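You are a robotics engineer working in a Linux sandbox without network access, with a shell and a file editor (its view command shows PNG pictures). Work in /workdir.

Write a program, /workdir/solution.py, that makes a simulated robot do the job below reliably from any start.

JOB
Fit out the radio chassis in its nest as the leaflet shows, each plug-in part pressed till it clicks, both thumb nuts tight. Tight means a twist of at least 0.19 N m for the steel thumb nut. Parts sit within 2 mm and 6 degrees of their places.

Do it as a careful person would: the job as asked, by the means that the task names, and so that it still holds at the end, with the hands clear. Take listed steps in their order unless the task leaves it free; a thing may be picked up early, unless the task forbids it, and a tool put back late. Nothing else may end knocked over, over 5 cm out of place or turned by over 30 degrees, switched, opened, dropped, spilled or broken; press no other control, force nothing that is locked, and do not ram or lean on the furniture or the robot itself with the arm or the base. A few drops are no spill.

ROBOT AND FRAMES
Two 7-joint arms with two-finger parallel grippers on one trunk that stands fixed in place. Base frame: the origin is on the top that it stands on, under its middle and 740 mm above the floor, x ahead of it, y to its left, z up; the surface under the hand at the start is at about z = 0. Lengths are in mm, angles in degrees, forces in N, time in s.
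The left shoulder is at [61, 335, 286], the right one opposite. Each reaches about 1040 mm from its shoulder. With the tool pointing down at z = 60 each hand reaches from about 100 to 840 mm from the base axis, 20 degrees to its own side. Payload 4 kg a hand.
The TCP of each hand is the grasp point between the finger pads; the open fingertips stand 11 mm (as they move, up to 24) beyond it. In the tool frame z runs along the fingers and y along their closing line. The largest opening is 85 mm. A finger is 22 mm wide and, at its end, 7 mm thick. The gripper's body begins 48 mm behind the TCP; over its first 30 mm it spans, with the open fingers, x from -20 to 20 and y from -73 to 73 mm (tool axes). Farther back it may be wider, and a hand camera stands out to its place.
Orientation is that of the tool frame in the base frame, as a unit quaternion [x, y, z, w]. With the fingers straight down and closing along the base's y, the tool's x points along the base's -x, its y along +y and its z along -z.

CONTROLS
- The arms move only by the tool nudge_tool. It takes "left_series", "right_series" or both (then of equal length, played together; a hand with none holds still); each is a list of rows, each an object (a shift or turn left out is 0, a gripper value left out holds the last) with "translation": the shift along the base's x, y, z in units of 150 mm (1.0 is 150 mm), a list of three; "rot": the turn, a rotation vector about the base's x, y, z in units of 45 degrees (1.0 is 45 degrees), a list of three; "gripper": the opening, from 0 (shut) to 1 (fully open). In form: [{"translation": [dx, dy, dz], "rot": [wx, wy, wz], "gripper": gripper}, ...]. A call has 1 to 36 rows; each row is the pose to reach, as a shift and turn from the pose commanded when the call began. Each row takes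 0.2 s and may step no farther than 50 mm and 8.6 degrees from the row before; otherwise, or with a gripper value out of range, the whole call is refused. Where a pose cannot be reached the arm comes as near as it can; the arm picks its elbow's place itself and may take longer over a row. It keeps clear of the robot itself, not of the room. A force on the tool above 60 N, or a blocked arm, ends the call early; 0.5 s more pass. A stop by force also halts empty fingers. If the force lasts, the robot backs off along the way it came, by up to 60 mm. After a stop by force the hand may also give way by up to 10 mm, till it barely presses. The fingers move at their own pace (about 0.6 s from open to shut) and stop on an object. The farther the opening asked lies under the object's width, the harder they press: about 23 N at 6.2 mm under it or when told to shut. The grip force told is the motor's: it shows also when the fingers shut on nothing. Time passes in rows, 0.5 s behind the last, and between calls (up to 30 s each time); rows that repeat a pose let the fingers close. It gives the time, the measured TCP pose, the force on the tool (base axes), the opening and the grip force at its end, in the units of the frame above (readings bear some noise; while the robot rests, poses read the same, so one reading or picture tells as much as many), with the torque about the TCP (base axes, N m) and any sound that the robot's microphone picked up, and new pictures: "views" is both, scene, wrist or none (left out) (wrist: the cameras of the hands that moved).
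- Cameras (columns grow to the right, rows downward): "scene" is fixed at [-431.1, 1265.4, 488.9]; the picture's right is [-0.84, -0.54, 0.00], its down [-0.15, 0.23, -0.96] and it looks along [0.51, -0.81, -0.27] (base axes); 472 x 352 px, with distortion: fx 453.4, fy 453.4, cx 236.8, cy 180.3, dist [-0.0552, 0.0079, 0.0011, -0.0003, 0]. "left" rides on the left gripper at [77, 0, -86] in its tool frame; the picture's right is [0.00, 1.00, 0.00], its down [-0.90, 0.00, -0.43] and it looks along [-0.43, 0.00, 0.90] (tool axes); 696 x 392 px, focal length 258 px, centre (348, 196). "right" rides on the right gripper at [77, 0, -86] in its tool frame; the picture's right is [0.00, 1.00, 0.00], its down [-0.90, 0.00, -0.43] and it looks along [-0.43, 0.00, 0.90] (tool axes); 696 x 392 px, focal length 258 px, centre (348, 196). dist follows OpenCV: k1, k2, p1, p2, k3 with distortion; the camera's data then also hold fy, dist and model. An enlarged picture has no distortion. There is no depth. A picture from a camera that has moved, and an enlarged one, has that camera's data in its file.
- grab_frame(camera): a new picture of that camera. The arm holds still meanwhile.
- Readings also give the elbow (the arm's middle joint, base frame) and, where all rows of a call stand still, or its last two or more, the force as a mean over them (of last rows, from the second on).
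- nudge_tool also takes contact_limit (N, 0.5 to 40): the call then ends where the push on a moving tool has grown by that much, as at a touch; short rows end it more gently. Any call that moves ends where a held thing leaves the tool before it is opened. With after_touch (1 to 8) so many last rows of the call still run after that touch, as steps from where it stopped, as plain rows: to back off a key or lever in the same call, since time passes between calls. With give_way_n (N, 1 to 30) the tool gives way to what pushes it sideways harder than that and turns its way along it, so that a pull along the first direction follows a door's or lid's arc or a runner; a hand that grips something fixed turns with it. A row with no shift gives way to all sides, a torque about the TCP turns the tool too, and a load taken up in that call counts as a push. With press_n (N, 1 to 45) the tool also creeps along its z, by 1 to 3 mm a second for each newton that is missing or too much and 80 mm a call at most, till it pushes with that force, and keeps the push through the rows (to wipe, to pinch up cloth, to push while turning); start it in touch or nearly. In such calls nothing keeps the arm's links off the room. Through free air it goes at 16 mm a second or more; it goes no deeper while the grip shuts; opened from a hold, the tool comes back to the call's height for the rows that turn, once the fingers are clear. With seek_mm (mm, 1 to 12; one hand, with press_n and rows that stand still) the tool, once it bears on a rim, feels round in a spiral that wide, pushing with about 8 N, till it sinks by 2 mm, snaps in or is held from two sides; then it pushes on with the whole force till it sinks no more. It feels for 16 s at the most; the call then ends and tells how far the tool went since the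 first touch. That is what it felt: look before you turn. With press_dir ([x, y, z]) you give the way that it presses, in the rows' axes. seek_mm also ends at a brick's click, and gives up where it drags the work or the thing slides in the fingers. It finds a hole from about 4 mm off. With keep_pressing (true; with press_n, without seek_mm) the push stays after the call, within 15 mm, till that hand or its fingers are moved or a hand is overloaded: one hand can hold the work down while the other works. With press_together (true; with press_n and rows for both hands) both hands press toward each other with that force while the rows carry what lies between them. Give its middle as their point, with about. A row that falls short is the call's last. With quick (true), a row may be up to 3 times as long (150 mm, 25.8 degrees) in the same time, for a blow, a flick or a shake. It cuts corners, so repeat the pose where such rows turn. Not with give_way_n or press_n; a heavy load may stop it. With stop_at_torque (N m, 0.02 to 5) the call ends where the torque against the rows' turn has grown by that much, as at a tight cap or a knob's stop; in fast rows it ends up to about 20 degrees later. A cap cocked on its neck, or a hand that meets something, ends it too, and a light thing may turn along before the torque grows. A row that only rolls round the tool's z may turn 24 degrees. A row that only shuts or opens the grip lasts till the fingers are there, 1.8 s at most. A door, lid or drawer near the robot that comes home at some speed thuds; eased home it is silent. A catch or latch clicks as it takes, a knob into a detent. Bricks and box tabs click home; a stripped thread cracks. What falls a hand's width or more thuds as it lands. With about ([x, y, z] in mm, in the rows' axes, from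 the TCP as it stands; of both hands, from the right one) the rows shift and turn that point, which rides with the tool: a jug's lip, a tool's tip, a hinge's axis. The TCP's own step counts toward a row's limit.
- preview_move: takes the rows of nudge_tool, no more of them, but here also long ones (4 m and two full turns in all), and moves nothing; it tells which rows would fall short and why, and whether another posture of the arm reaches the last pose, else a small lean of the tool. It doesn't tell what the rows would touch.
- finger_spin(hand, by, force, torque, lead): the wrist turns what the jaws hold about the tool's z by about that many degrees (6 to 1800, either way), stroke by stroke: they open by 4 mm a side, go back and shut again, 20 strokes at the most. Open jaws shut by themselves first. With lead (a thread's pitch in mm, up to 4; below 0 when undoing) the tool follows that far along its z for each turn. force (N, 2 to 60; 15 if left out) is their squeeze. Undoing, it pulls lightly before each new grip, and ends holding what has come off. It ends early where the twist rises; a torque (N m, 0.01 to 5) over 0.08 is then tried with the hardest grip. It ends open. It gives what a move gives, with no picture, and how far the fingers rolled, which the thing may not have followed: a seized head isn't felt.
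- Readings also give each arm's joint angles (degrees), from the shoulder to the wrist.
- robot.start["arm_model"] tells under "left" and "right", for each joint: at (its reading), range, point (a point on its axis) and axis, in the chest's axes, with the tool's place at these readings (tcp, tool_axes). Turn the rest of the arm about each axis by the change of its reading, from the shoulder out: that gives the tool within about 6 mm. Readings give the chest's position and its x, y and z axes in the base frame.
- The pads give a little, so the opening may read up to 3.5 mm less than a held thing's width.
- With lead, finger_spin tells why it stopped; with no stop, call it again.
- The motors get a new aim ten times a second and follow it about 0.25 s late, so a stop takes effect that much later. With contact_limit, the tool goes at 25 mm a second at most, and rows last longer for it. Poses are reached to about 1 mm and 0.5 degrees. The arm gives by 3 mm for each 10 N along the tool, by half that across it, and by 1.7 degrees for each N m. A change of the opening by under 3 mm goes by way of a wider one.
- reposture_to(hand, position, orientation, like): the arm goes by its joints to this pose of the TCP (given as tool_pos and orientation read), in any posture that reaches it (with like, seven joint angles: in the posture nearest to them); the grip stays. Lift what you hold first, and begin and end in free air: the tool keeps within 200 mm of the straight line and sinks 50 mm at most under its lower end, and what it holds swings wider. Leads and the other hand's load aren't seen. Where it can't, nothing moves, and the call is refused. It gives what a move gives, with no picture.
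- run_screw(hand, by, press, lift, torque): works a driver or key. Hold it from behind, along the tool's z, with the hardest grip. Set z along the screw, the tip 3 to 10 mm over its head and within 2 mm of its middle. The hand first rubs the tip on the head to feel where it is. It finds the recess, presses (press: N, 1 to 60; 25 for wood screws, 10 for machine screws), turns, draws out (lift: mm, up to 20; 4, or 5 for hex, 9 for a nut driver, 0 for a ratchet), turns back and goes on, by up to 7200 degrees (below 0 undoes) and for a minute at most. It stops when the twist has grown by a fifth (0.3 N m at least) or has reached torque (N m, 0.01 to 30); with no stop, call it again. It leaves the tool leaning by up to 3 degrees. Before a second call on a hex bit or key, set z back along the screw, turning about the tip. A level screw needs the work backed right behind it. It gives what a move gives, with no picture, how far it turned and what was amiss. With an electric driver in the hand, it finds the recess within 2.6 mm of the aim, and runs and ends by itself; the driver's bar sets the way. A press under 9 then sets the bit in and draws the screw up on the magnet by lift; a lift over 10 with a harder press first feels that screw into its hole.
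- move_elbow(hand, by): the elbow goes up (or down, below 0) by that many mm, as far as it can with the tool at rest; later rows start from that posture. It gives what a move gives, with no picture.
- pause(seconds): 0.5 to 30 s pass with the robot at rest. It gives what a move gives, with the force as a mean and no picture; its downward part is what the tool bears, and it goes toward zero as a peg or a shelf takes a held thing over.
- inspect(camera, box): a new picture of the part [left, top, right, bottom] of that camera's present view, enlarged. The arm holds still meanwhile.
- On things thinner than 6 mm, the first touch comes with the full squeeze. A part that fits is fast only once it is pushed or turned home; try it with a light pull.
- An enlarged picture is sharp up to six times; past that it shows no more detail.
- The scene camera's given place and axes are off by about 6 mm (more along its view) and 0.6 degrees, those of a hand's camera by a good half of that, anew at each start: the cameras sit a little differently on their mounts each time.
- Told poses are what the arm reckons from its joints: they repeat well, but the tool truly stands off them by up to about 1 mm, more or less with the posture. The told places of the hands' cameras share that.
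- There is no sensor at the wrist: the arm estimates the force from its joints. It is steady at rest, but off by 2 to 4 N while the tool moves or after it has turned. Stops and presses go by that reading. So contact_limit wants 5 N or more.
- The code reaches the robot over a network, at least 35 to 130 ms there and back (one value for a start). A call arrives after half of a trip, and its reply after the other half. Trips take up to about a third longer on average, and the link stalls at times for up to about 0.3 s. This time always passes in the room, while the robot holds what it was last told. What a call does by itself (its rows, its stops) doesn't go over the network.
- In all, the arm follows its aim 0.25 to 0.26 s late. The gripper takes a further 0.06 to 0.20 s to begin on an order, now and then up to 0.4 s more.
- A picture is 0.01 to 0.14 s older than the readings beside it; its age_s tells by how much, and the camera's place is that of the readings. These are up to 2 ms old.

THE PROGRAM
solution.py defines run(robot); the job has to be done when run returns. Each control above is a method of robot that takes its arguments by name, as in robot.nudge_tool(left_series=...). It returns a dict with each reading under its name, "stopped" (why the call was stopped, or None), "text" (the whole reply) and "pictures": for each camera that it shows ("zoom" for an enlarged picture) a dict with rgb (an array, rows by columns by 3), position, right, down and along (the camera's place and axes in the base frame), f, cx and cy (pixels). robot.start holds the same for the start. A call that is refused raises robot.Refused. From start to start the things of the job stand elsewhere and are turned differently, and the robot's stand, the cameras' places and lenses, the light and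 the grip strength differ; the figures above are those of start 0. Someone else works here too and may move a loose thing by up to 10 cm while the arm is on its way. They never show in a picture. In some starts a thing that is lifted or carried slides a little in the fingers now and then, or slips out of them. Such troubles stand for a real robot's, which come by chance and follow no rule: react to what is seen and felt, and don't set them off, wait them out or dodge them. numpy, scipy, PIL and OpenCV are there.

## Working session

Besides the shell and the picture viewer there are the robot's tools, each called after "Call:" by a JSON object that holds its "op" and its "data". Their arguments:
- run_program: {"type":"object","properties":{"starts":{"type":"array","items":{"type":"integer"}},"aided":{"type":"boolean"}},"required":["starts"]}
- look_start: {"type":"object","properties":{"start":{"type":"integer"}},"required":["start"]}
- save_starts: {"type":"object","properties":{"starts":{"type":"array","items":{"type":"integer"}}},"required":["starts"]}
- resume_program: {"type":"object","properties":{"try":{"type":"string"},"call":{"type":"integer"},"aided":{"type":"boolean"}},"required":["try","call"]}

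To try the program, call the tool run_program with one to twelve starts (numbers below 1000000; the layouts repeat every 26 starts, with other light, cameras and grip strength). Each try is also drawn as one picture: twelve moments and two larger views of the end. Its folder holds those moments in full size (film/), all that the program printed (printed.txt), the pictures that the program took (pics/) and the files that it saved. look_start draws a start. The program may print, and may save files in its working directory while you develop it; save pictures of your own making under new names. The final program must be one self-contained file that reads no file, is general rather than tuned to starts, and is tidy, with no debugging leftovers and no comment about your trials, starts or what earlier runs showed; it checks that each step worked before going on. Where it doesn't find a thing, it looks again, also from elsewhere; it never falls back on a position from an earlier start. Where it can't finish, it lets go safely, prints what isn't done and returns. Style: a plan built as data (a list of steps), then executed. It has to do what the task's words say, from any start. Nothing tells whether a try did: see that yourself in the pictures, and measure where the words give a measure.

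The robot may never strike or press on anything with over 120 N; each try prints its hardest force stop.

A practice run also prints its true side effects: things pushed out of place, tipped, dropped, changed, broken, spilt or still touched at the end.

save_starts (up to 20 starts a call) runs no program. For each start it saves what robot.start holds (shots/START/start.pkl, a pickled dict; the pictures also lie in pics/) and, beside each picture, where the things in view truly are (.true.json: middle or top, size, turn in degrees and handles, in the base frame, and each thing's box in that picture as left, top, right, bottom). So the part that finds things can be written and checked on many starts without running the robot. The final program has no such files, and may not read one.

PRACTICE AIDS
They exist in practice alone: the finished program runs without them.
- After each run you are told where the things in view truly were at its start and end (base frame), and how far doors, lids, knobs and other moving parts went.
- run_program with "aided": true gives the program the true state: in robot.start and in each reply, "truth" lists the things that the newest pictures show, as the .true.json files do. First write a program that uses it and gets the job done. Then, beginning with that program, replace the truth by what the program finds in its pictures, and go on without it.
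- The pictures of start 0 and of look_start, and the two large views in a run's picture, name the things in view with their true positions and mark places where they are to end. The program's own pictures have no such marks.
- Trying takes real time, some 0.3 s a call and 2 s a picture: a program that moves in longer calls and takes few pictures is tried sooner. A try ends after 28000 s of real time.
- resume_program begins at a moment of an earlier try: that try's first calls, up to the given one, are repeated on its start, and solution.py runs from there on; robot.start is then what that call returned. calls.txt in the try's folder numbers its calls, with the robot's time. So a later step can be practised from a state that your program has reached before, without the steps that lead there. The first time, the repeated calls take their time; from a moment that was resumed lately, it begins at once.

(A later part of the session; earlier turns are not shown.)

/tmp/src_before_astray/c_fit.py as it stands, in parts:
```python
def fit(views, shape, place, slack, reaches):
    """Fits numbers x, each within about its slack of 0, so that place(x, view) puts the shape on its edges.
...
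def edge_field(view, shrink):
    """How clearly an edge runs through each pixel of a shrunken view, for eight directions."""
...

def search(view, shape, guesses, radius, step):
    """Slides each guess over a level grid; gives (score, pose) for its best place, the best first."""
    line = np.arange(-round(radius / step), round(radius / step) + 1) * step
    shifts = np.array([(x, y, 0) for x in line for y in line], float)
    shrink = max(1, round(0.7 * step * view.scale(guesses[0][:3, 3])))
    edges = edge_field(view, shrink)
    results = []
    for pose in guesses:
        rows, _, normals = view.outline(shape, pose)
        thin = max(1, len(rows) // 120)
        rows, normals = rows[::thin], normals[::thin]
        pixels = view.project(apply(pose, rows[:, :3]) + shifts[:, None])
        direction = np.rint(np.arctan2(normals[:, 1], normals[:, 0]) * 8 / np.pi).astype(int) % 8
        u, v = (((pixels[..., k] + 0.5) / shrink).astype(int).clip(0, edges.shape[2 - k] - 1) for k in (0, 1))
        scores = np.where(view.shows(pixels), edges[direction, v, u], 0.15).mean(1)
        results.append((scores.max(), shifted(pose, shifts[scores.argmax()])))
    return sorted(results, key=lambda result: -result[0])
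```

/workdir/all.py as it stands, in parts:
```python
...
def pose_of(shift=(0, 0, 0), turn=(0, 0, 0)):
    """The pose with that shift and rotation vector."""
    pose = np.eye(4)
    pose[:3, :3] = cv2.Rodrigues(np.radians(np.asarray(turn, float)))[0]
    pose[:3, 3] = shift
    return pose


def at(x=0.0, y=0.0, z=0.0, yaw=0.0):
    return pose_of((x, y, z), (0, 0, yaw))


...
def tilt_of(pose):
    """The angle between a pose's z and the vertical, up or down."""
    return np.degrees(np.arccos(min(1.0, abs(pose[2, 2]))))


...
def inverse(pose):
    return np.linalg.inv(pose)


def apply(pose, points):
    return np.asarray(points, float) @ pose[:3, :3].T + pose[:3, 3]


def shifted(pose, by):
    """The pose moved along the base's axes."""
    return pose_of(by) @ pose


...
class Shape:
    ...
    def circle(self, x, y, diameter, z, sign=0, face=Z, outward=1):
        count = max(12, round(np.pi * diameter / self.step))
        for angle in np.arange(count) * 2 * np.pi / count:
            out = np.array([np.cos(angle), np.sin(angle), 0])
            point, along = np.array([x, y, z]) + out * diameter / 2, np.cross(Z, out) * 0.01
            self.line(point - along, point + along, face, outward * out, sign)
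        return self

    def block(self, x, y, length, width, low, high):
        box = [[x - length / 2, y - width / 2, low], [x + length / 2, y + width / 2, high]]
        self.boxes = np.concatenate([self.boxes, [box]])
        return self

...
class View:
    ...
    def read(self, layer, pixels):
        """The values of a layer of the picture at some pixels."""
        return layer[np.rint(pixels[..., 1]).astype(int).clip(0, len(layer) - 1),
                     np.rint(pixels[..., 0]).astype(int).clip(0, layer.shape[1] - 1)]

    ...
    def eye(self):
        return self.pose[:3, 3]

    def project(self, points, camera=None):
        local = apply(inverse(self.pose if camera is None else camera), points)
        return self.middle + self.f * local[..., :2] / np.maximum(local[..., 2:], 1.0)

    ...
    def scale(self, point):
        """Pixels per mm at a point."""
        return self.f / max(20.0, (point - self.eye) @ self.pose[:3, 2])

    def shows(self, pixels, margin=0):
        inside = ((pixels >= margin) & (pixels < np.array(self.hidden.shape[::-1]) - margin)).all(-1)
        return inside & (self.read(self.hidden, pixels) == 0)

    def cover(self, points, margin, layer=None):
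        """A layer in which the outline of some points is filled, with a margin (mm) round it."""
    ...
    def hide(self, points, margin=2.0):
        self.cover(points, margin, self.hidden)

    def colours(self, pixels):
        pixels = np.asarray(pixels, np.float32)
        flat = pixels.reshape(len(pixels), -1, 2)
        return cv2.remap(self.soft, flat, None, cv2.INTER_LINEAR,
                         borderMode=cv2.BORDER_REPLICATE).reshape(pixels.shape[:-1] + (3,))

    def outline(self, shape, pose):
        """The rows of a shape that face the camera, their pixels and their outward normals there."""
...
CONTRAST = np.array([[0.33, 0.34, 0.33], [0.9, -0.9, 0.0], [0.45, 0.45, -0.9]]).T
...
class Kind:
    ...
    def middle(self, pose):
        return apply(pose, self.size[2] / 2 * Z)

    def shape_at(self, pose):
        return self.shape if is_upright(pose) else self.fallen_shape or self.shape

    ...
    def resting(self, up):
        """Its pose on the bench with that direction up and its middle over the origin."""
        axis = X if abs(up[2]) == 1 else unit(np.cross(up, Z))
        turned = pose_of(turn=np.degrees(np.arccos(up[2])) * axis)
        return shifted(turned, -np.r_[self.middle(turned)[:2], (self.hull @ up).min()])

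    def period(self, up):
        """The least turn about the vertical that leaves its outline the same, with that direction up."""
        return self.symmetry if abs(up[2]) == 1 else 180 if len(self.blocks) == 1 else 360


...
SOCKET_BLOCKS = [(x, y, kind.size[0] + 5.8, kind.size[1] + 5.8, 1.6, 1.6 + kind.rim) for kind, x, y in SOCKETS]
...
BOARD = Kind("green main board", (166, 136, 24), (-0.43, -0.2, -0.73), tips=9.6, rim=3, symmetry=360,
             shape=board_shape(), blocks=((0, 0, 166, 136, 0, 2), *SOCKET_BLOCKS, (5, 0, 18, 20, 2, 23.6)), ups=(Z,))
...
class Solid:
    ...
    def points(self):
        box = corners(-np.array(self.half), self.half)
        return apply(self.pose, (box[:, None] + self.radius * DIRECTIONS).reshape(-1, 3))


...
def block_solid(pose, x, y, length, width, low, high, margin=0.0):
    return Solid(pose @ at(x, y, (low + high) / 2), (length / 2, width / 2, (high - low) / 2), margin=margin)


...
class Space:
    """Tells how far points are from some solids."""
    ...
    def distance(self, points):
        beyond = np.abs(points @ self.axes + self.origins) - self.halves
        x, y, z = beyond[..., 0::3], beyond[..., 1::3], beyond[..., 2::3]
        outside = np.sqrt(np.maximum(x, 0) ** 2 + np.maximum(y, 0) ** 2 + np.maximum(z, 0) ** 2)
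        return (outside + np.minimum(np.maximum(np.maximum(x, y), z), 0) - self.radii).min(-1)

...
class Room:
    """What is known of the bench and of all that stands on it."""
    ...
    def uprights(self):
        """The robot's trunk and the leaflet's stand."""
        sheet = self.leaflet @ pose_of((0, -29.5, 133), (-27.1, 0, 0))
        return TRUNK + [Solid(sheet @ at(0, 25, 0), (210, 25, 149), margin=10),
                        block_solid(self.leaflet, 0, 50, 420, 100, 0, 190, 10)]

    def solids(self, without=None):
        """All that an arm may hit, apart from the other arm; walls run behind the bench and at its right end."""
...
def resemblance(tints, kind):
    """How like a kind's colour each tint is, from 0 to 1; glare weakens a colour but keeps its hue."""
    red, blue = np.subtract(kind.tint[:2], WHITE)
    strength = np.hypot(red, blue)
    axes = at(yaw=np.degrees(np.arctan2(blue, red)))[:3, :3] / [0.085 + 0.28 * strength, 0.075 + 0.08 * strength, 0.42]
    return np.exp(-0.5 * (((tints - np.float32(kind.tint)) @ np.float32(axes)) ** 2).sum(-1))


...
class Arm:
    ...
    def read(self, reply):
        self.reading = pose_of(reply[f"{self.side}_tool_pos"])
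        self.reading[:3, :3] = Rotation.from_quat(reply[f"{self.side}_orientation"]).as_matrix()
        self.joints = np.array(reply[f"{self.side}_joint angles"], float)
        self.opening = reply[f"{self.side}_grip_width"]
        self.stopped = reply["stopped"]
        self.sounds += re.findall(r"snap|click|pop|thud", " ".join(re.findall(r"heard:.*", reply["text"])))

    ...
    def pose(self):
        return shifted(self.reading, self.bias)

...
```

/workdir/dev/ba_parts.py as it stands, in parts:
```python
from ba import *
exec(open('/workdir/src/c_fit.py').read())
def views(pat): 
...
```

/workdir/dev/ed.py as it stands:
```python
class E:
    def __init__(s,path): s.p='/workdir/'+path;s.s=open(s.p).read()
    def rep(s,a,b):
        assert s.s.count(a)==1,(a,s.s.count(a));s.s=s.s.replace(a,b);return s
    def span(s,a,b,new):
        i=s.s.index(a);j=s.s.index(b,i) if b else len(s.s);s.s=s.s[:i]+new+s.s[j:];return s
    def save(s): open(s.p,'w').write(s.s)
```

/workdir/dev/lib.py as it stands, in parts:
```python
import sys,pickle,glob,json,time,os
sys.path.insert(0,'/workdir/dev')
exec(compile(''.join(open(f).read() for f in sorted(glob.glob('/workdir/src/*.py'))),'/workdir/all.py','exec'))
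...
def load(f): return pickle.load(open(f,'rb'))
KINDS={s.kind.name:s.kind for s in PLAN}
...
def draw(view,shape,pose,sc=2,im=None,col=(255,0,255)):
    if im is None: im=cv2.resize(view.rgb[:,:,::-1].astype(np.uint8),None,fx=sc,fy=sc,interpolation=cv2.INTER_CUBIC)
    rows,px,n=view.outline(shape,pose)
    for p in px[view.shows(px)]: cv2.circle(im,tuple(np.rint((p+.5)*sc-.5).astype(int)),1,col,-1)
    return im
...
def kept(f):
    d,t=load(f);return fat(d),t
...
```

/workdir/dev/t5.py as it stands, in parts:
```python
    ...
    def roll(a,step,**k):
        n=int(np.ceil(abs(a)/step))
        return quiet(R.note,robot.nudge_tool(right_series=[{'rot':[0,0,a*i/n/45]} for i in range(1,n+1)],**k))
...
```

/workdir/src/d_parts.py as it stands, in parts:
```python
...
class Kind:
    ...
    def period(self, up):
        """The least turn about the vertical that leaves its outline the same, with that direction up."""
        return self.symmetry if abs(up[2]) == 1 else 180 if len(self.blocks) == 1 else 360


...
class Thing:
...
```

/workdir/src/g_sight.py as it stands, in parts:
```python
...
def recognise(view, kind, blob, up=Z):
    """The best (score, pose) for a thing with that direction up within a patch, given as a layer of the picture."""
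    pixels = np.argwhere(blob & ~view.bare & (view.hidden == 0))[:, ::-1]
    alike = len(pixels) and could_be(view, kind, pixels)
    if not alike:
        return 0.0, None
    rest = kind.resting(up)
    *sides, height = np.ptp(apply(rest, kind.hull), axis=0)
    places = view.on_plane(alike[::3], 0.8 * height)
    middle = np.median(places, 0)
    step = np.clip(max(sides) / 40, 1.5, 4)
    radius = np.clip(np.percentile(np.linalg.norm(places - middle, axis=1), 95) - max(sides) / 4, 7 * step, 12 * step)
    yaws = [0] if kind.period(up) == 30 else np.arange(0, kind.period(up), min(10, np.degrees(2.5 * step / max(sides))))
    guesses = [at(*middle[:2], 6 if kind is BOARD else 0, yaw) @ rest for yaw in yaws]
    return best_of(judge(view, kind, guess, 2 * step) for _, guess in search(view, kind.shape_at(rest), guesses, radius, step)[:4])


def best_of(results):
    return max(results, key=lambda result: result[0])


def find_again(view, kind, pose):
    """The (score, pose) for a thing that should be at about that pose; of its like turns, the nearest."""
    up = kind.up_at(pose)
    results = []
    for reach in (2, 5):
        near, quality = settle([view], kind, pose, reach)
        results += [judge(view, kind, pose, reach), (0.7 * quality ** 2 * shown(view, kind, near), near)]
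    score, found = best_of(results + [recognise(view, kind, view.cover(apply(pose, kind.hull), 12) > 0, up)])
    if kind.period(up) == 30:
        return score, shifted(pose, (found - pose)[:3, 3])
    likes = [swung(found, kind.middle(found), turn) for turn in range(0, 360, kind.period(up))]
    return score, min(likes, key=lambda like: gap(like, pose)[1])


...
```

View /workdir/pics/m.png

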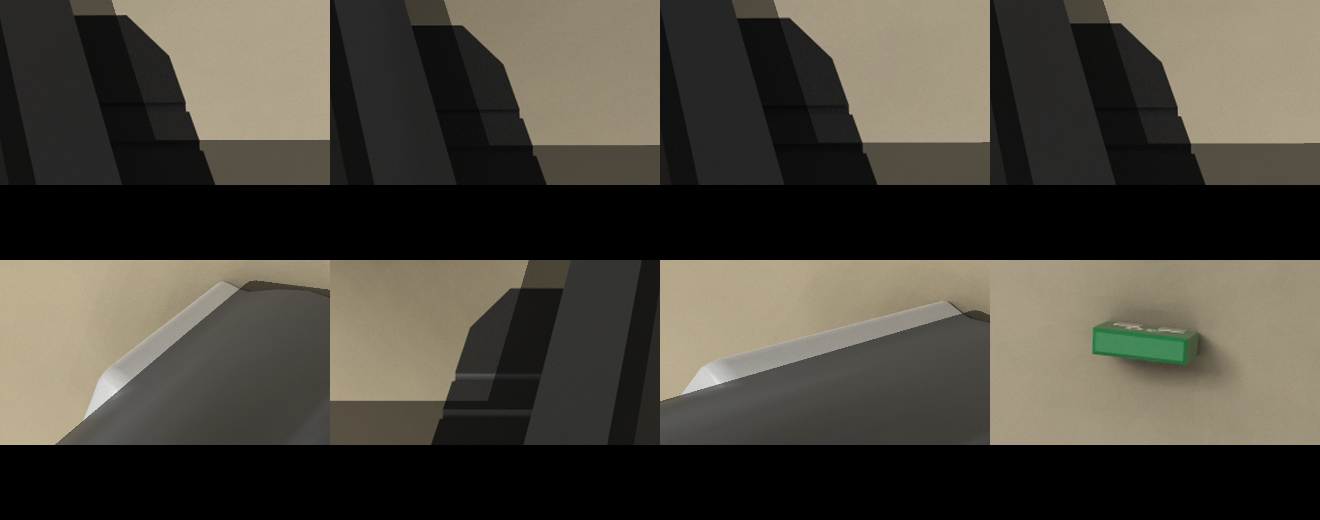

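```bash
cd /workdir && cat > /tmp/e2.py <<'E'
import sys; sys.path.insert(0,'/workdir/dev')
from ed import E
E('src/g_sight.py').rep('''    score, found = best_of(results + [recognise(view, kind, view.cover(apply(pose, kind.hull), 12) > 0, up)])
''','''    score, found = recognise(view, kind, view.cover(apply(pose, kind.hull), 12) > 0, up)
    score, found = best_of(results + [(score - 0.08, found)])
''').save()
E('src/d_parts.py').rep('''        return self.symmetry if abs(up[2]) == 1 else 180 if len(self.blocks) == 1 else 360
''','''        if abs(up[2]) == 1:
            return self.symmetry
        return 360 if len(self.blocks) > 1 else 90 if np.ptp(np.array(self.size)[up == 0]) == 0 else 180
''').save()
E
python3 /tmp/e2.py; cd dev; cat > a0.py <<'E'
from lib import *
from scipy.ndimage import gaussian_filter, maximum_filter
def samples(pat='031'):
    for f in sorted(glob.glob(f'/workdir/runs/{pat}*/*astray.pkl')):
        (wide,close,name,things,bench,leaflet,true),_=kept(f)
        room=Room(bench,leaflet);room.things=[Thing(KINDS[n],p,1,fit_) for n,p,fit_ in things]
        yield f[14:],wide,close,KINDS[name],room,(np.array(true[0]['centre']) if true else None)
E
cat > a1.py <<'E'
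from a0 import *
ims=[]
for f,wide,close,kind,room,c in samples():
    print(f,kind.name,len(wide),len(close),c,wide[0].rgb.shape,round(wide[0].scale(room.things[0].pose[:3,3]),2))
    if close:
        v=close[0];im=v.rgb[:,:,::-1].astype(np.uint8);p=v.project(c).astype(int);r=int(min(190,30*v.scale(c)))
        im=cv2.getRectSubPix(im,(2*r,2*r),tuple(map(float,p)));ims.append(cv2.resize(im,(200,200)))
ims+=[ims[0]*0]*(-len(ims)%7)
cv2.imwrite('../pics/m.png',np.vstack([np.hstack(ims[i:i+7]) for i in range(0,len(ims),7)]))
E
python3 a1.py
```

```text
031_start182/034_astray.pkl yellow phone connector 4 4 [269. 216.  34.] (392, 696, 3) 1.19
031_start182/036_astray.pkl silver tuner 4 4 [319.  98.  37.] (392, 696, 3) 1.19
031_start182/039_astray.pkl blue wireless module 4 4 [274. 160.  37.] (392, 696, 3) 1.19
031_start183/033_astray.pkl silver tuner 4 4 [311. 206.  33.] (392, 696, 3) 1.17
031_start183/035_astray.pkl blue wireless module 4 4 [270. 120.  32.] (392, 696, 3) 1.17
031_start183/037_astray.pkl gold shield can 4 4 [319. 144.  33.] (392, 696, 3) 1.17
031_start184/042_astray.pkl gold shield can 4 4 [221. 302.  13.] (392, 696, 3) 1.2
031_start184/045_astray.pkl black heat sink 4 4 [252. 125.  42.] (392, 696, 3) 1.2
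031_start185/044_astray.pkl orange relay 4 4 [189.  -6.   8.] (392, 696, 3) 1.19
031_start186/056_astray.pkl orange relay 4 4 [ 223. -107.   33.] (392, 696, 3) 1.17
031_start186/058_astray.pkl green blade fuse 4 4 [ 225. -201.   32.] (392, 696, 3) 1.17
031_start187/061_astray.pkl green blade fuse 4 4 [271. 150.  32.] (392, 696, 3) 1.19
031_start187/063_astray.pkl red blade fuse 4 4 [201. -69.   3.] (392, 696, 3) 1.2
031_start187/065_astray.pkl white spacer 4 4 [245. 105.  60.] (392, 696, 3) 1.19
031_start188/070_astray.pkl white spacer 4 4 [412. 207.   6.] (392, 696, 3) 1.21
031_start188/072_astray.pkl white spacer 4 4 [271. 113.  38.] (392, 696, 3) 1.21
031_start189/056_astray.pkl white spacer 4 4 [294. 201.  59.] (392, 696, 3) 1.18
031_start189/060_astray.pkl steel thumb nut 4 0 None (392, 696, 3) 1.19
031_start192/037_astray.pkl green main board 4 4 [68. 41. 26.] (392, 696, 3) 1.17
031_start193/027_astray.pkl brown power connector 4 4 [322. 214.  34.] (392, 696, 3) 1.2
031_start193/029_astray.pkl grey speaker connector 4 4 [220. 136.  33.] (392, 696, 3) 1.19
031_start193/031_astray.pkl yellow phone connector 4 4 [271. 167.  37.] (392, 696, 3) 1.19
```

View /workdir/pics/m.png

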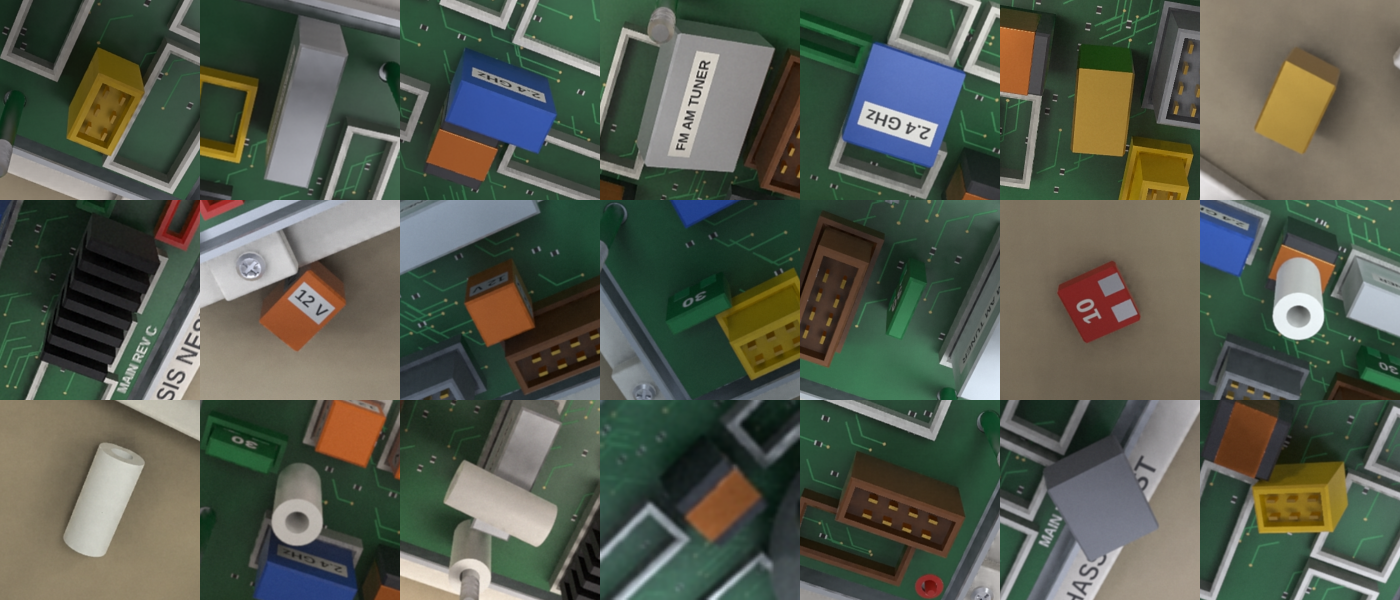

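```bash
cd /workdir/dev; cat > a2.py <<'E'
from a0 import *
def stray_places(views, kind, middle, space):
    line = np.arange(-150, 151, 3.0)
    grid = np.stack(np.meshgrid(middle[0] + line, middle[1] + line, np.arange(1.5, 86, 3.0), indexing="ij"), -1)
    alike = []
    for view in views:
        pixels = view.project(grid)
        alike.append(np.where(view.shows(pixels), view.read((resemblance(view.tints, kind) > THR) & ~view.bare, pixels), 0.6))
    agreed = np.mean(alike, 0) ** 3
    agreed[agreed > 0.1] *= space.distance(grid[agreed > 0.1]) > 1.5
    density = gaussian_filter(agreed * (agreed > 0.1), np.median(kind.size) / 9, mode='constant')
    peaks = (density == maximum_filter(density, (5, 5, 60))) & (density > 0.08)
    order = np.argsort(-density[peaks])[:10]
    return grid[peaks][order], density[peaks][order]
THR=float(sys.argv[1]) if len(sys.argv)>1 else 0.1
if __name__=='__main__':
  for f,wide,close,kind,room,c in samples():
    t=time.time()
    P,D=stray_places(wide,kind,room.things[0].pose[:3,3],Space(room.solids()))
    if c is None: c=np.array([266,162,32.])
    d=np.linalg.norm((P-c)[:,:2],axis=1);k=d.argmin() if len(P) else -1
    print(f[4:16],kind.name[:14].ljust(14),'rank',k,'off',(P[k]-c).round(0) if len(P) else None,D[:8].round(2),round(time.time()-t,1))
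E
python3 a2.py 0.1; python3 a2.py 0.25 | cut -c1-110
```

```text
start182/034 yellow phone c rank 0 off [-1. -2.  4.] [0.59 0.12 0.12 0.12 0.12 0.12 0.11] 0.3
start182/036 silver tuner   rank 0 off [ -3. -16.   4.] [0.51 0.39 0.39 0.37 0.36 0.29 0.18 0.13] 0.5
start182/039 blue wireless  rank 0 off [-3.  0. 10.] [0.4  0.09 0.09 0.08 0.08] 0.2
start183/033 silver tuner   rank 0 off [-0.  0.  8.] [0.75 0.46 0.43 0.4  0.4  0.39 0.38 0.35] 0.6
start183/035 blue wireless  rank 0 off [-4.  2.  8.] [0.42] 0.4
start183/037 gold shield ca rank 0 off [ 1.  2. 10.] [0.59 0.16] 0.3
start184/042 gold shield ca rank 0 off [ 2. -4.  6.] [0.54 0.15 0.14 0.13 0.13 0.13] 0.3
start184/045 black heat sin rank 0 off [1. 2. 4.] [0.51 0.1  0.1  0.1  0.1  0.1 ] 0.3
start185/044 orange relay   rank 0 off [-7. -2.  6.] [0.64 0.52 0.29 0.22 0.19 0.16 0.16 0.15] 0.2
start186/056 orange relay   rank 0 off [-1. -0. 10.] [0.74 0.52 0.52 0.26 0.22 0.21 0.11 0.1 ] 0.4
start186/058 green blade fu rank 1 off [-12.   1.   8.] [0.91 0.89 0.89 0.87 0.85 0.83 0.83 0.29] 0.5
start187/061 green blade fu rank 1 off [-8. 20.  6.] [0.93 0.92 0.9  0.89 0.85 0.84 0.83 0.18] 0.5
start187/063 red blade fuse rank 2 off [-13.  35.  64.] [0.18 0.17 0.16 0.14 0.14 0.14 0.08] 0.3
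start187/065 white spacer   rank 6 off [ 0. -1. -2.] [0.73 0.71 0.7  0.7  0.7  0.69 0.69 0.69] 0.6
start188/070 white spacer   rank 3 off [-37.  -5.  14.] [0.75 0.75 0.74 0.73 0.73 0.73 0.72 0.71] 0.6
start188/072 white spacer   rank 8 off [ 2. -1.  8.] [0.75 0.74 0.74 0.73 0.72 0.72 0.71 0.71] 0.4
start189/056 white spacer   rank 0 off [-2. -3.  6.] [0.93 0.75 0.72 0.72 0.71 0.71 0.7  0.69] 0.4
start189/060 steel thumb nu rank 9 off [-1.  0.  6.] [0.46 0.46 0.45 0.45 0.44 0.44 0.42 0.42] 0.4
start192/037 green main boa rank 0 off [29.  8. 14.] [0.18] 0.4
start193/027 brown power co rank 0 off [ 1. -0.  4.] [0.59 0.13 0.12 0.11 0.11 0.1 ] 0.2
start193/029 grey speaker c rank 0 off [ 4. -0.  8.] [0.79 0.47 0.45 0.43 0.43 0.41 0.39 0.35] 0.5
start193/031 yellow phone c rank 0 off [ 1. -1.  4.] [0.65 0.17 0.13 0.13 0.12 0.12] 0.4
start182/034 yellow phone c rank 0 off [-1.  1.  4.] [0.39 0.12 0.12 0.12 0.11 0.09] 0.4
start182/036 silver tuner   rank 0 off [  0. -19.   4.] [0.45 0.35 0.35 0.35 0.33 0.33 0.28 0.17] 0.7
start182/039 blue wireless  rank 0 off [-3.  0. 12.] [0.36 0.09 0.09 0.08 0.08] 0.2
start183/033 silver tuner   rank 0 off [-0.  0.  8.] [0.73 0.44 0.41 0.39 0.37 0.36 0.35 0.33] 0.5
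start183/035 blue wireless  rank 0 off [-4.  2.  8.] [0.39] 0.2
start183/037 gold shield ca rank 0 off [ 1.  2. 10.] [0.57 0.08] 0.2
start184/042 gold shield ca rank 0 off [ 2. -4.  6.] [0.52 0.13 0.13 0.13 0.13] 0.2
start184/045 black heat sin rank 0 off [ 1. -1.  4.] [0.36 0.1  0.1  0.1  0.1 ] 0.2
start185/044 orange relay   rank 0 off [-7. -2.  6.] [0.55 0.49 0.19 0.18 0.16 0.16 0.15 0.15] 0.4
start186/056 orange relay   rank 0 off [-1. -0. 10.] [0.7  0.47 0.43 0.22 0.21 0.11 0.1  0.1 ] 0.4
start186/058 green blade fu rank 1 off [-15.  -2.   6.] [0.84 0.79 0.77 0.65 0.56 0.49 0.34 0.32] 0.5
start187/061 green blade fu rank 1 off [-5. 26.  2.] [0.91 0.79 0.77 0.68 0.48 0.38 0.32 0.31] 0.4
start187/063 red blade fuse rank 1 off [-16.  35.  68.] [0.17 0.16 0.14 0.14 0.14 0.11] 0.4
start187/065 white spacer   rank 3 off [-84. -10. -40.] [0.72 0.7  0.69 0.69 0.68 0.68 0.68 0.68] 0.4
start188/070 white spacer   rank 3 off [-37.  -5.  14.] [0.73 0.73 0.71 0.71 0.7  0.69 0.67 0.66] 0.3
start188/072 white spacer   rank 0 off [-34. -43.  -6.] [0.72 0.72 0.71 0.7  0.7  0.7  0.69 0.68] 0.3
start189/056 white spacer   rank 0 off [-2. -3.  6.] [0.9  0.7  0.7  0.7  0.69 0.69 0.68 0.68] 0.3
start189/060 steel thumb nu rank 9 off [-1.  0.  6.] [0.43 0.43 0.43 0.41 0.41 0.4  0.4  0.36] 0.5
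start192/037 green main boa rank 0 off [26. 23. 14.] [0.13] 0.6
start193/027 brown power co rank 0 off [ 1. -0.  4.] [0.49 0.12 0.11 0.11 0.1 ] 0.4
start193/029 grey speaker c rank 0 off [10. -0. 14.] [0.44 0.41 0.38 0.23 0.11 0.11 0.11 0.11] 0.6
start193/031 yellow phone c rank 0 off [ 1. -1.  4.] [0.58 0.13 0.13 0.12 0.12 0.12] 0.4
```

```bash
cd /workdir/dev; cat > a3.py <<'E'
from a0 import *
def clear_edges(image):
    small = image @ np.float32(CONTRAST)
    across, down = (cv2.Sobel(small, cv2.CV_32F, k, 1 - k) / 4 for k in (1, 0))
    slopes = np.stack([np.linalg.norm(across * np.cos(a) + down * np.sin(a), axis=2) for a in np.arange(8) * np.pi / 8])
    clear = np.clip((slopes - np.roll(slopes, 4, axis=0) * 1.5 - 2) / 16, 0, 1).astype(np.float32)
    return clear
def volumes(views, kind, middle, space):
    line = np.arange(-150, 151, 1.0)
    E,A,G=[],[],[]
    for z in np.arange(3, 86, 2.0):
        grid = np.stack(np.meshgrid(middle[0] + line, middle[1] + line, [z], indexing="ij"), -1)[:, :, 0]
        pixels=[view.project(grid) for view in views]
        e=np.sort([clear_edges(view.colours(p)) for view,p in zip(views,pixels)],0)
        e=np.sqrt(e[0]*e[1]).max(0)
        e=cv2.dilate(e,np.ones((2,2)))[::2,::2]
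        g=grid[::2,::2]
        free=space.distance(g)>2.5
        a=np.mean([np.where(view.shows(p[::2,::2]),view.read(L,p[::2,::2]),0.6) for view,p,L in zip(views,pixels,LAY)],0)**3
        E.append(e*free);A.append(a*free);G.append(g)
    return np.stack(E,2),np.stack(A,2),np.stack(G,2)
if __name__=='__main__':
  out=[]
  for f,wide,close,kind,room,c in samples():
    t=time.time()
    LAY=[(resemblance(view.tints, kind) > 0.1) & ~view.bare for view in wide]
    E,A,G=volumes(wide,kind,room.things[0].pose[:3,3],Space(room.solids()))
    if c is None: c=np.array([266,162,32.])
    out.append((f,kind.name,E.astype(np.float16),A.astype(np.float16),G[0,0,0],c));print(round(time.time()-t,1),end=' ')
  pickle.dump(out,open('/tmp/vol.pkl','wb'))
E
python3 a3.py; cat > a4.py <<'E'
from a0 import *
ims=[]
for f,name,E,A,o,c in load('/tmp/vol.pkl'):
    if any(k in name for k in('fuse','spacer','nut','tuner')):
        im=np.dstack([A.astype(np.float32).max(2)*0.5,(E*A).astype(np.float32).max(2),E.astype(np.float32).max(2)])*255
        im=cv2.resize(im.clip(0,255).astype(np.uint8),None,fx=2.2,fy=2.2)
        cv2.circle(im,tuple(((c-o)[[1,0]]/2*2.2).astype(int)),28,(255,255,255));cv2.putText(im,name,(5,15),0,.5,(255,255,255));ims.append(im)
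ims+=[ims[0]*0]*(-len(ims)%4)
cv2.imwrite('../pics/m.png',np.vstack([np.hstack(ims[i:i+4]) for i in range(0,len(ims),4)]))
E
python3 a4.py
```

```text
11.1 10.9 10.8 10.9 8.9 8.9 9.1 9.6 10.7 11.5 11.1 10.8 10.8 10.4 13.0 13.3 16.0 12.5 13.5 15.6 13.5 16.4 
```

View /workdir/pics/m.png

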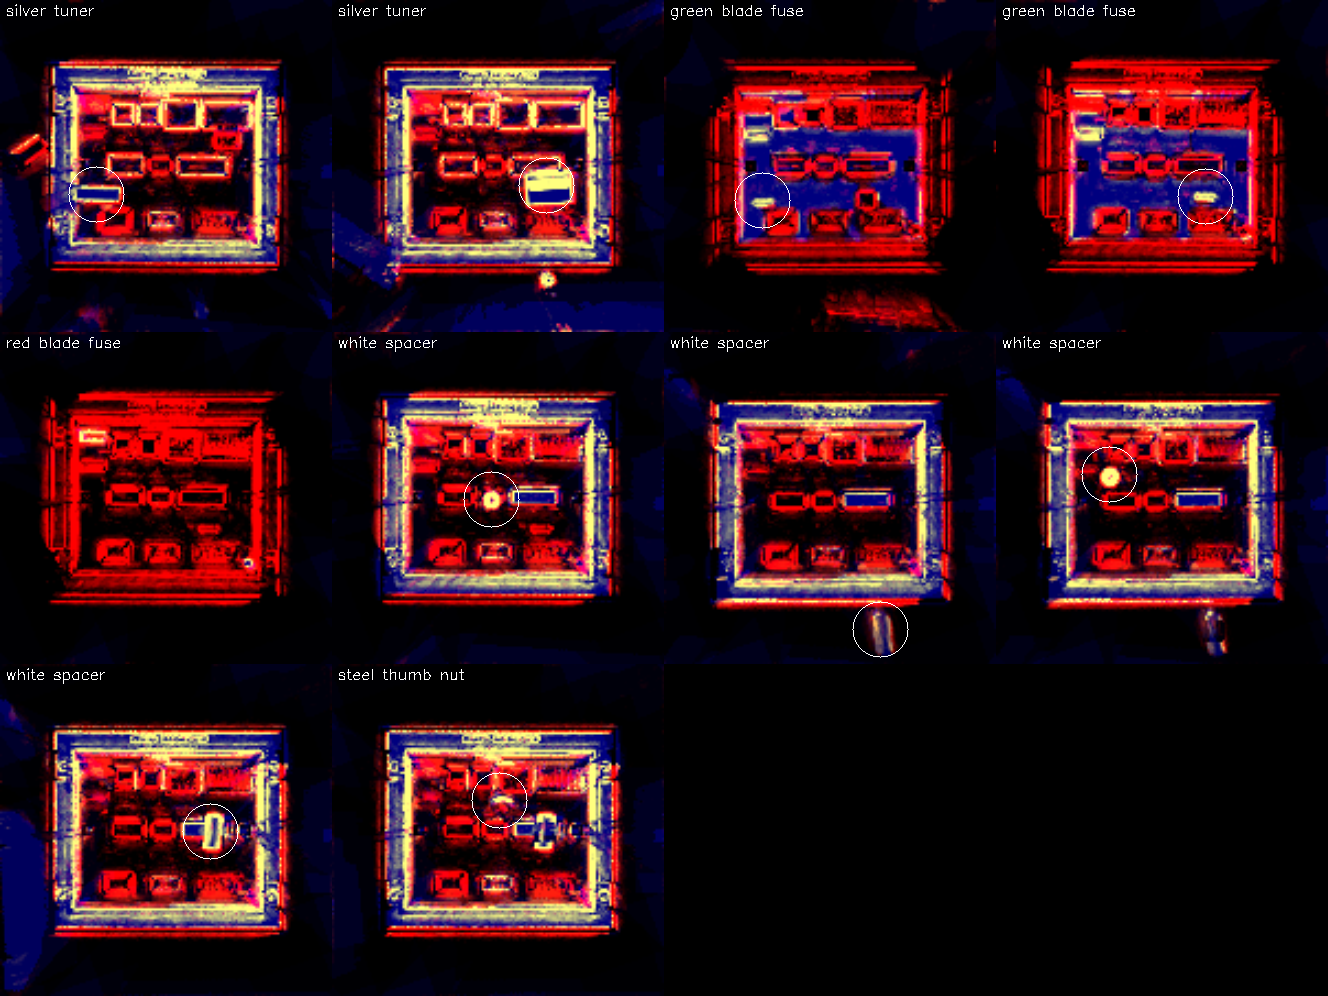

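```bash
cd /workdir && cat > /tmp/e3.py <<'E'
import sys; sys.path.insert(0,'/workdir/dev')
from ed import E
E('src/c_fit.py').span('def search(',None,'''def edge_scores(view, shape, pose, shifts, step):
    """How well a shape's outline lies on edges, to within about a step (mm), for each of some shifts of its pose."""
    shrink = max(1, round(0.7 * step * view.scale(pose[:3, 3])))
    edges = edge_field(view, shrink)
    rows, _, normals = view.outline(shape, pose)
    thin = max(1, len(rows) // 120)
    rows, normals = rows[::thin], normals[::thin]
    pixels = view.project(apply(pose, rows[:, :3]) + shifts[:, None])
    direction = np.rint(np.arctan2(normals[:, 1], normals[:, 0]) * 8 / np.pi).astype(int) % 8
    u, v = (((pixels[..., k] + 0.5) / shrink).astype(int).clip(0, edges.shape[2 - k] - 1) for k in (0, 1))
    return np.where(view.shows(pixels), edges[direction, v, u], 0.15).mean(1)


def search(views, shape, guesses, radius, step, rises=(0,)):
    """Slides each guess over a grid, at some heights; gives the best place for each, the best of all first."""
    line = np.arange(-round(radius / step), round(radius / step) + 1) * step
    shifts, results = np.array(list(itertools.product(line, line, rises)), float), []
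    for pose in guesses:
        scores = sum(edge_scores(view, shape, pose, shifts, step) for view in views)
        results.append((scores.max(), shifted(pose, shifts[scores.argmax()])))
    return [pose for _, pose in sorted(results, key=lambda result: -result[0])]
''').save()
E('src/g_sight.py').rep("for _, guess in search(view, kind.shape_at(rest), guesses, radius, step)[:4])","for guess in search([view], kind.shape_at(rest), guesses, radius, step)[:4])").save()
E
python3 /tmp/e3.py; cd dev; cat > a5.py <<'E'
from a0 import *
def in_front(solid, point, eye):
    local, seer = apply(inverse(solid.pose), [point, eye])
    nearest = np.clip(local, -np.array(solid.half), solid.half)
    return (nearest - local) @ (seer - nearest) > 0
def body_points(kind, pose):
    x, y, length, width, low, high = max(kind.blocks, key=lambda block: block[2] * block[3])
    line=np.linspace(-0.35,0.35,4)*(0.85 if kind.round else 1)
    return apply(pose @ at(x,y,(low+high)/2), np.array(list(itertools.product(line,line,line)))*[length,width,high-low])
def find_astray(views, kind, near, space):
    shape, size = kind.fallen_shape or kind.shape, max(kind.size)
    step = max(2, size / 22)
    leans = [np.eye(4)] + [pose_of(turn=min(22, 2000 / size) * at(yaw=yaw)[:3, 0]) for yaw in range(0, 360, 60)]
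    turns = [lean @ at(yaw=yaw) @ kind.resting(up) for up in kind.ups if up[2] > -1 or len(kind.blocks) > 1 for lean in leans
             for yaw in ([0] if kind.period(up) == 30 else np.arange(0, kind.period(up), min(15, 2000 / size)))]
    guesses = [shifted(turn, near - kind.middle(turn)) for turn in turns]
    results = []
    for guess in search(views, shape, guesses, 4 * step, step, np.arange(-16, 5, 4))[:12]:
        middle = kind.middle(guess)
        def place(x, _=None):
            return at(*middle) @ pose_of(x[:3], x[3:]) @ shifted(guess, -middle)
        x, quality = fit(views, shape, place, (4, 4, 6, 15, 15, 10), [r for r in (12, 8, 5, 3, 3, 2, 2, 1.4, 1, 0.6) if r < 2.1 * step])
        pose = place(x); inner = body_points(kind, pose)
        fill = np.mean([(resemblance(view.read(view.tints, p[view.shows(p)]), kind) > 0.1).mean() if view.shows(p).any() else .5 for view in views for p in [view.project(inner)]])
        free = (space.distance(inner) > -1).mean()
        results.append((quality * np.sqrt(fill) * free**2, pose, quality, fill, free))
    return sorted(results,key=lambda r:-r[0])
def job(a):
    k,(f,wide,close,kind,room,c)=a
    if not close: return None
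    t=time.time();rng=np.random.default_rng(k)
    near=c+rng.uniform([-5,-5,2],[5,5,12])*(3 if kind is BOARD else 1)*[1,1,.3 if kind is BOARD else 1]
    for v in close:
        for s in room.solids()[3+len(room.uprights()):]:
            if in_front(s,near,v.eye): v.hide(s.points(),0.5)
    R=find_astray(close,kind,near,Space([s for t in room.things for b in t.kind.blocks if b not in SOCKET_BLOCKS for s in [block_solid(t.pose,*b)]]))
    s,p,q,fill,free=R[0]
    others=[round(r[0],2) for r in R if np.linalg.norm(kind.middle(r[1])-kind.middle(p))>2][:2]
    print(f[4:16],kind.name[:14].ljust(14),'s %.2f q %.2f fill %.2f free %.2f'%(s,q,fill,free),'off',(kind.middle(p)-c).round(1),'tilt',round(tilt_of(p)),others,round(time.time()-t),flush=True)
    v=close[0];im=draw(v,kind.fallen_shape or kind.shape,p,1);im[v.hidden>0]//=2;px=v.project(c).astype(int);r=int(min(190,(30 if kind.size[0]<60 else 120)*v.scale(c)))
    return cv2.resize(cv2.getRectSubPix(im,(2*r,2*r),tuple(map(float,px))),(200,200)),(f,p)
if __name__=='__main__':
    from multiprocessing import Pool
    S=list(enumerate(samples()))
    def J(i): return job(S[i])
    with Pool(2) as P: out=[o for o in P.map(J,range(len(S)),1) if o is not None]
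    ims=[o[0] for o in out];pickle.dump(dict(o[1] for o in out),open('/tmp/poses.pkl','wb'))
    ims+=[ims[0]*0]*(-len(ims)%7)
    cv2.imwrite('../pics/m.png',np.vstack([np.hstack(ims[i:i+7]) for i in range(0,len(ims),7)]))
E
OMP_NUM_THREADS=1 OPENBLAS_NUM_THREADS=1 timeout 570 python3 a5.py
```

```text
start182/036 silver tuner   s 0.73 q 0.78 fill 0.88 free 1.00 off [-0.5 -0.3 -0.6] tilt 0 [np.float64(0.42), np.float64(0.39)] 11
start182/034 yellow phone c s 0.82 q 0.83 fill 0.96 free 1.00 off [-1.  -0.7 -0.2] tilt 1 [np.float64(0.39), np.float64(0.36)] 11
start183/033 silver tuner   s 0.71 q 0.71 fill 0.99 free 1.00 off [ 0.   0.5 -0.2] tilt 72 [np.float64(0.45), np.float64(0.4)] 10
start182/039 blue wireless  s 0.82 q 0.88 fill 0.85 free 1.00 off [-0.8 -0.4 -0.4] tilt 0 [np.float64(0.48), np.float64(0.38)] 11
start183/035 blue wireless  s 0.60 q 0.70 fill 0.75 free 1.00 off [0.6 0.8 0.1] tilt 75 [] 11
start183/037 gold shield ca s 0.69 q 0.82 fill 0.72 free 1.00 off [ 0.3  0.5 -0.2] tilt 90 [np.float64(0.44), np.float64(0.44)] 12
start184/042 gold shield ca s 0.66 q 0.67 fill 0.98 free 1.00 off [-0.4  0.3  0.1] tilt 89 [np.float64(0.47), np.float64(0.47)] 12
start184/045 black heat sin s 0.34 q 0.42 fill 0.68 free 1.00 off [-2.5 -1.   3.3] tilt 89 [np.float64(0.32), np.float64(0.31)] 11
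start185/044 orange relay   s 0.54 q 0.65 fill 0.69 free 1.00 off [ 0.3 -1.2 -0.5] tilt 90 [np.float64(0.36), np.float64(0.29)] 10
start186/056 orange relay   s 0.78 q 0.82 fill 0.89 free 1.00 off [ 0.3 -0.2 -0.4] tilt 0 [np.float64(0.47), np.float64(0.41)] 10
start186/058 green blade fu s 0.56 q 0.70 fill 0.66 free 1.00 off [ 0.5 -0.6 -0.9] tilt 90 [np.float64(0.39), np.float64(0.38)] 15
start187/061 green blade fu s 0.69 q 0.83 fill 0.71 free 1.00 off [-1.4 -1.1 -1. ] tilt 90 [np.float64(0.46), np.float64(0.46)] 15
start187/065 white spacer   s 0.88 q 0.88 fill 0.99 free 1.00 off [-0.8 -1.  -0.6] tilt 0 [np.float64(0.38), np.float64(0.37)] 5
start188/070 white spacer   s 0.87 q 0.87 fill 1.00 free 1.00 off [-0.5  0.5  0.7] tilt 90 [] 5
start187/063 red blade fuse s 0.62 q 0.75 fill 0.69 free 1.00 off [ 0.7 -0.6 -0.4] tilt 89 [] 13
start188/072 white spacer   s 0.63 q 0.64 fill 0.97 free 1.00 off [ 0.9 -0.3 -0.6] tilt 0 [np.float64(0.38), np.float64(0.37)] 5
start189/056 white spacer   s 0.85 q 0.85 fill 1.00 free 1.00 off [-0.5  1.  -0.1] tilt 90 [] 5
start193/027 brown power co s 0.76 q 0.79 fill 0.93 free 1.00 off [ 0.6  0.2 -0.4] tilt 0 [np.float64(0.43), np.float64(0.42)] 12
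start192/037 green main boa s 0.86 q 0.92 fill 0.87 free 1.00 off [0.4 0.3 0.8] tilt 12 [np.float64(0.19)] 17
start193/029 grey speaker c s 0.71 q 0.72 fill 0.98 free 1.00 off [-0.2 -0.6 -0.6] tilt 83 [np.float64(0.33), np.float64(0.32)] 13
start193/031 yellow phone c s 0.86 q 0.87 fill 0.99 free 1.00 off [-0.3 -1.  -1.2] tilt 14 [np.float64(0.37), np.float64(0.33)] 14
```

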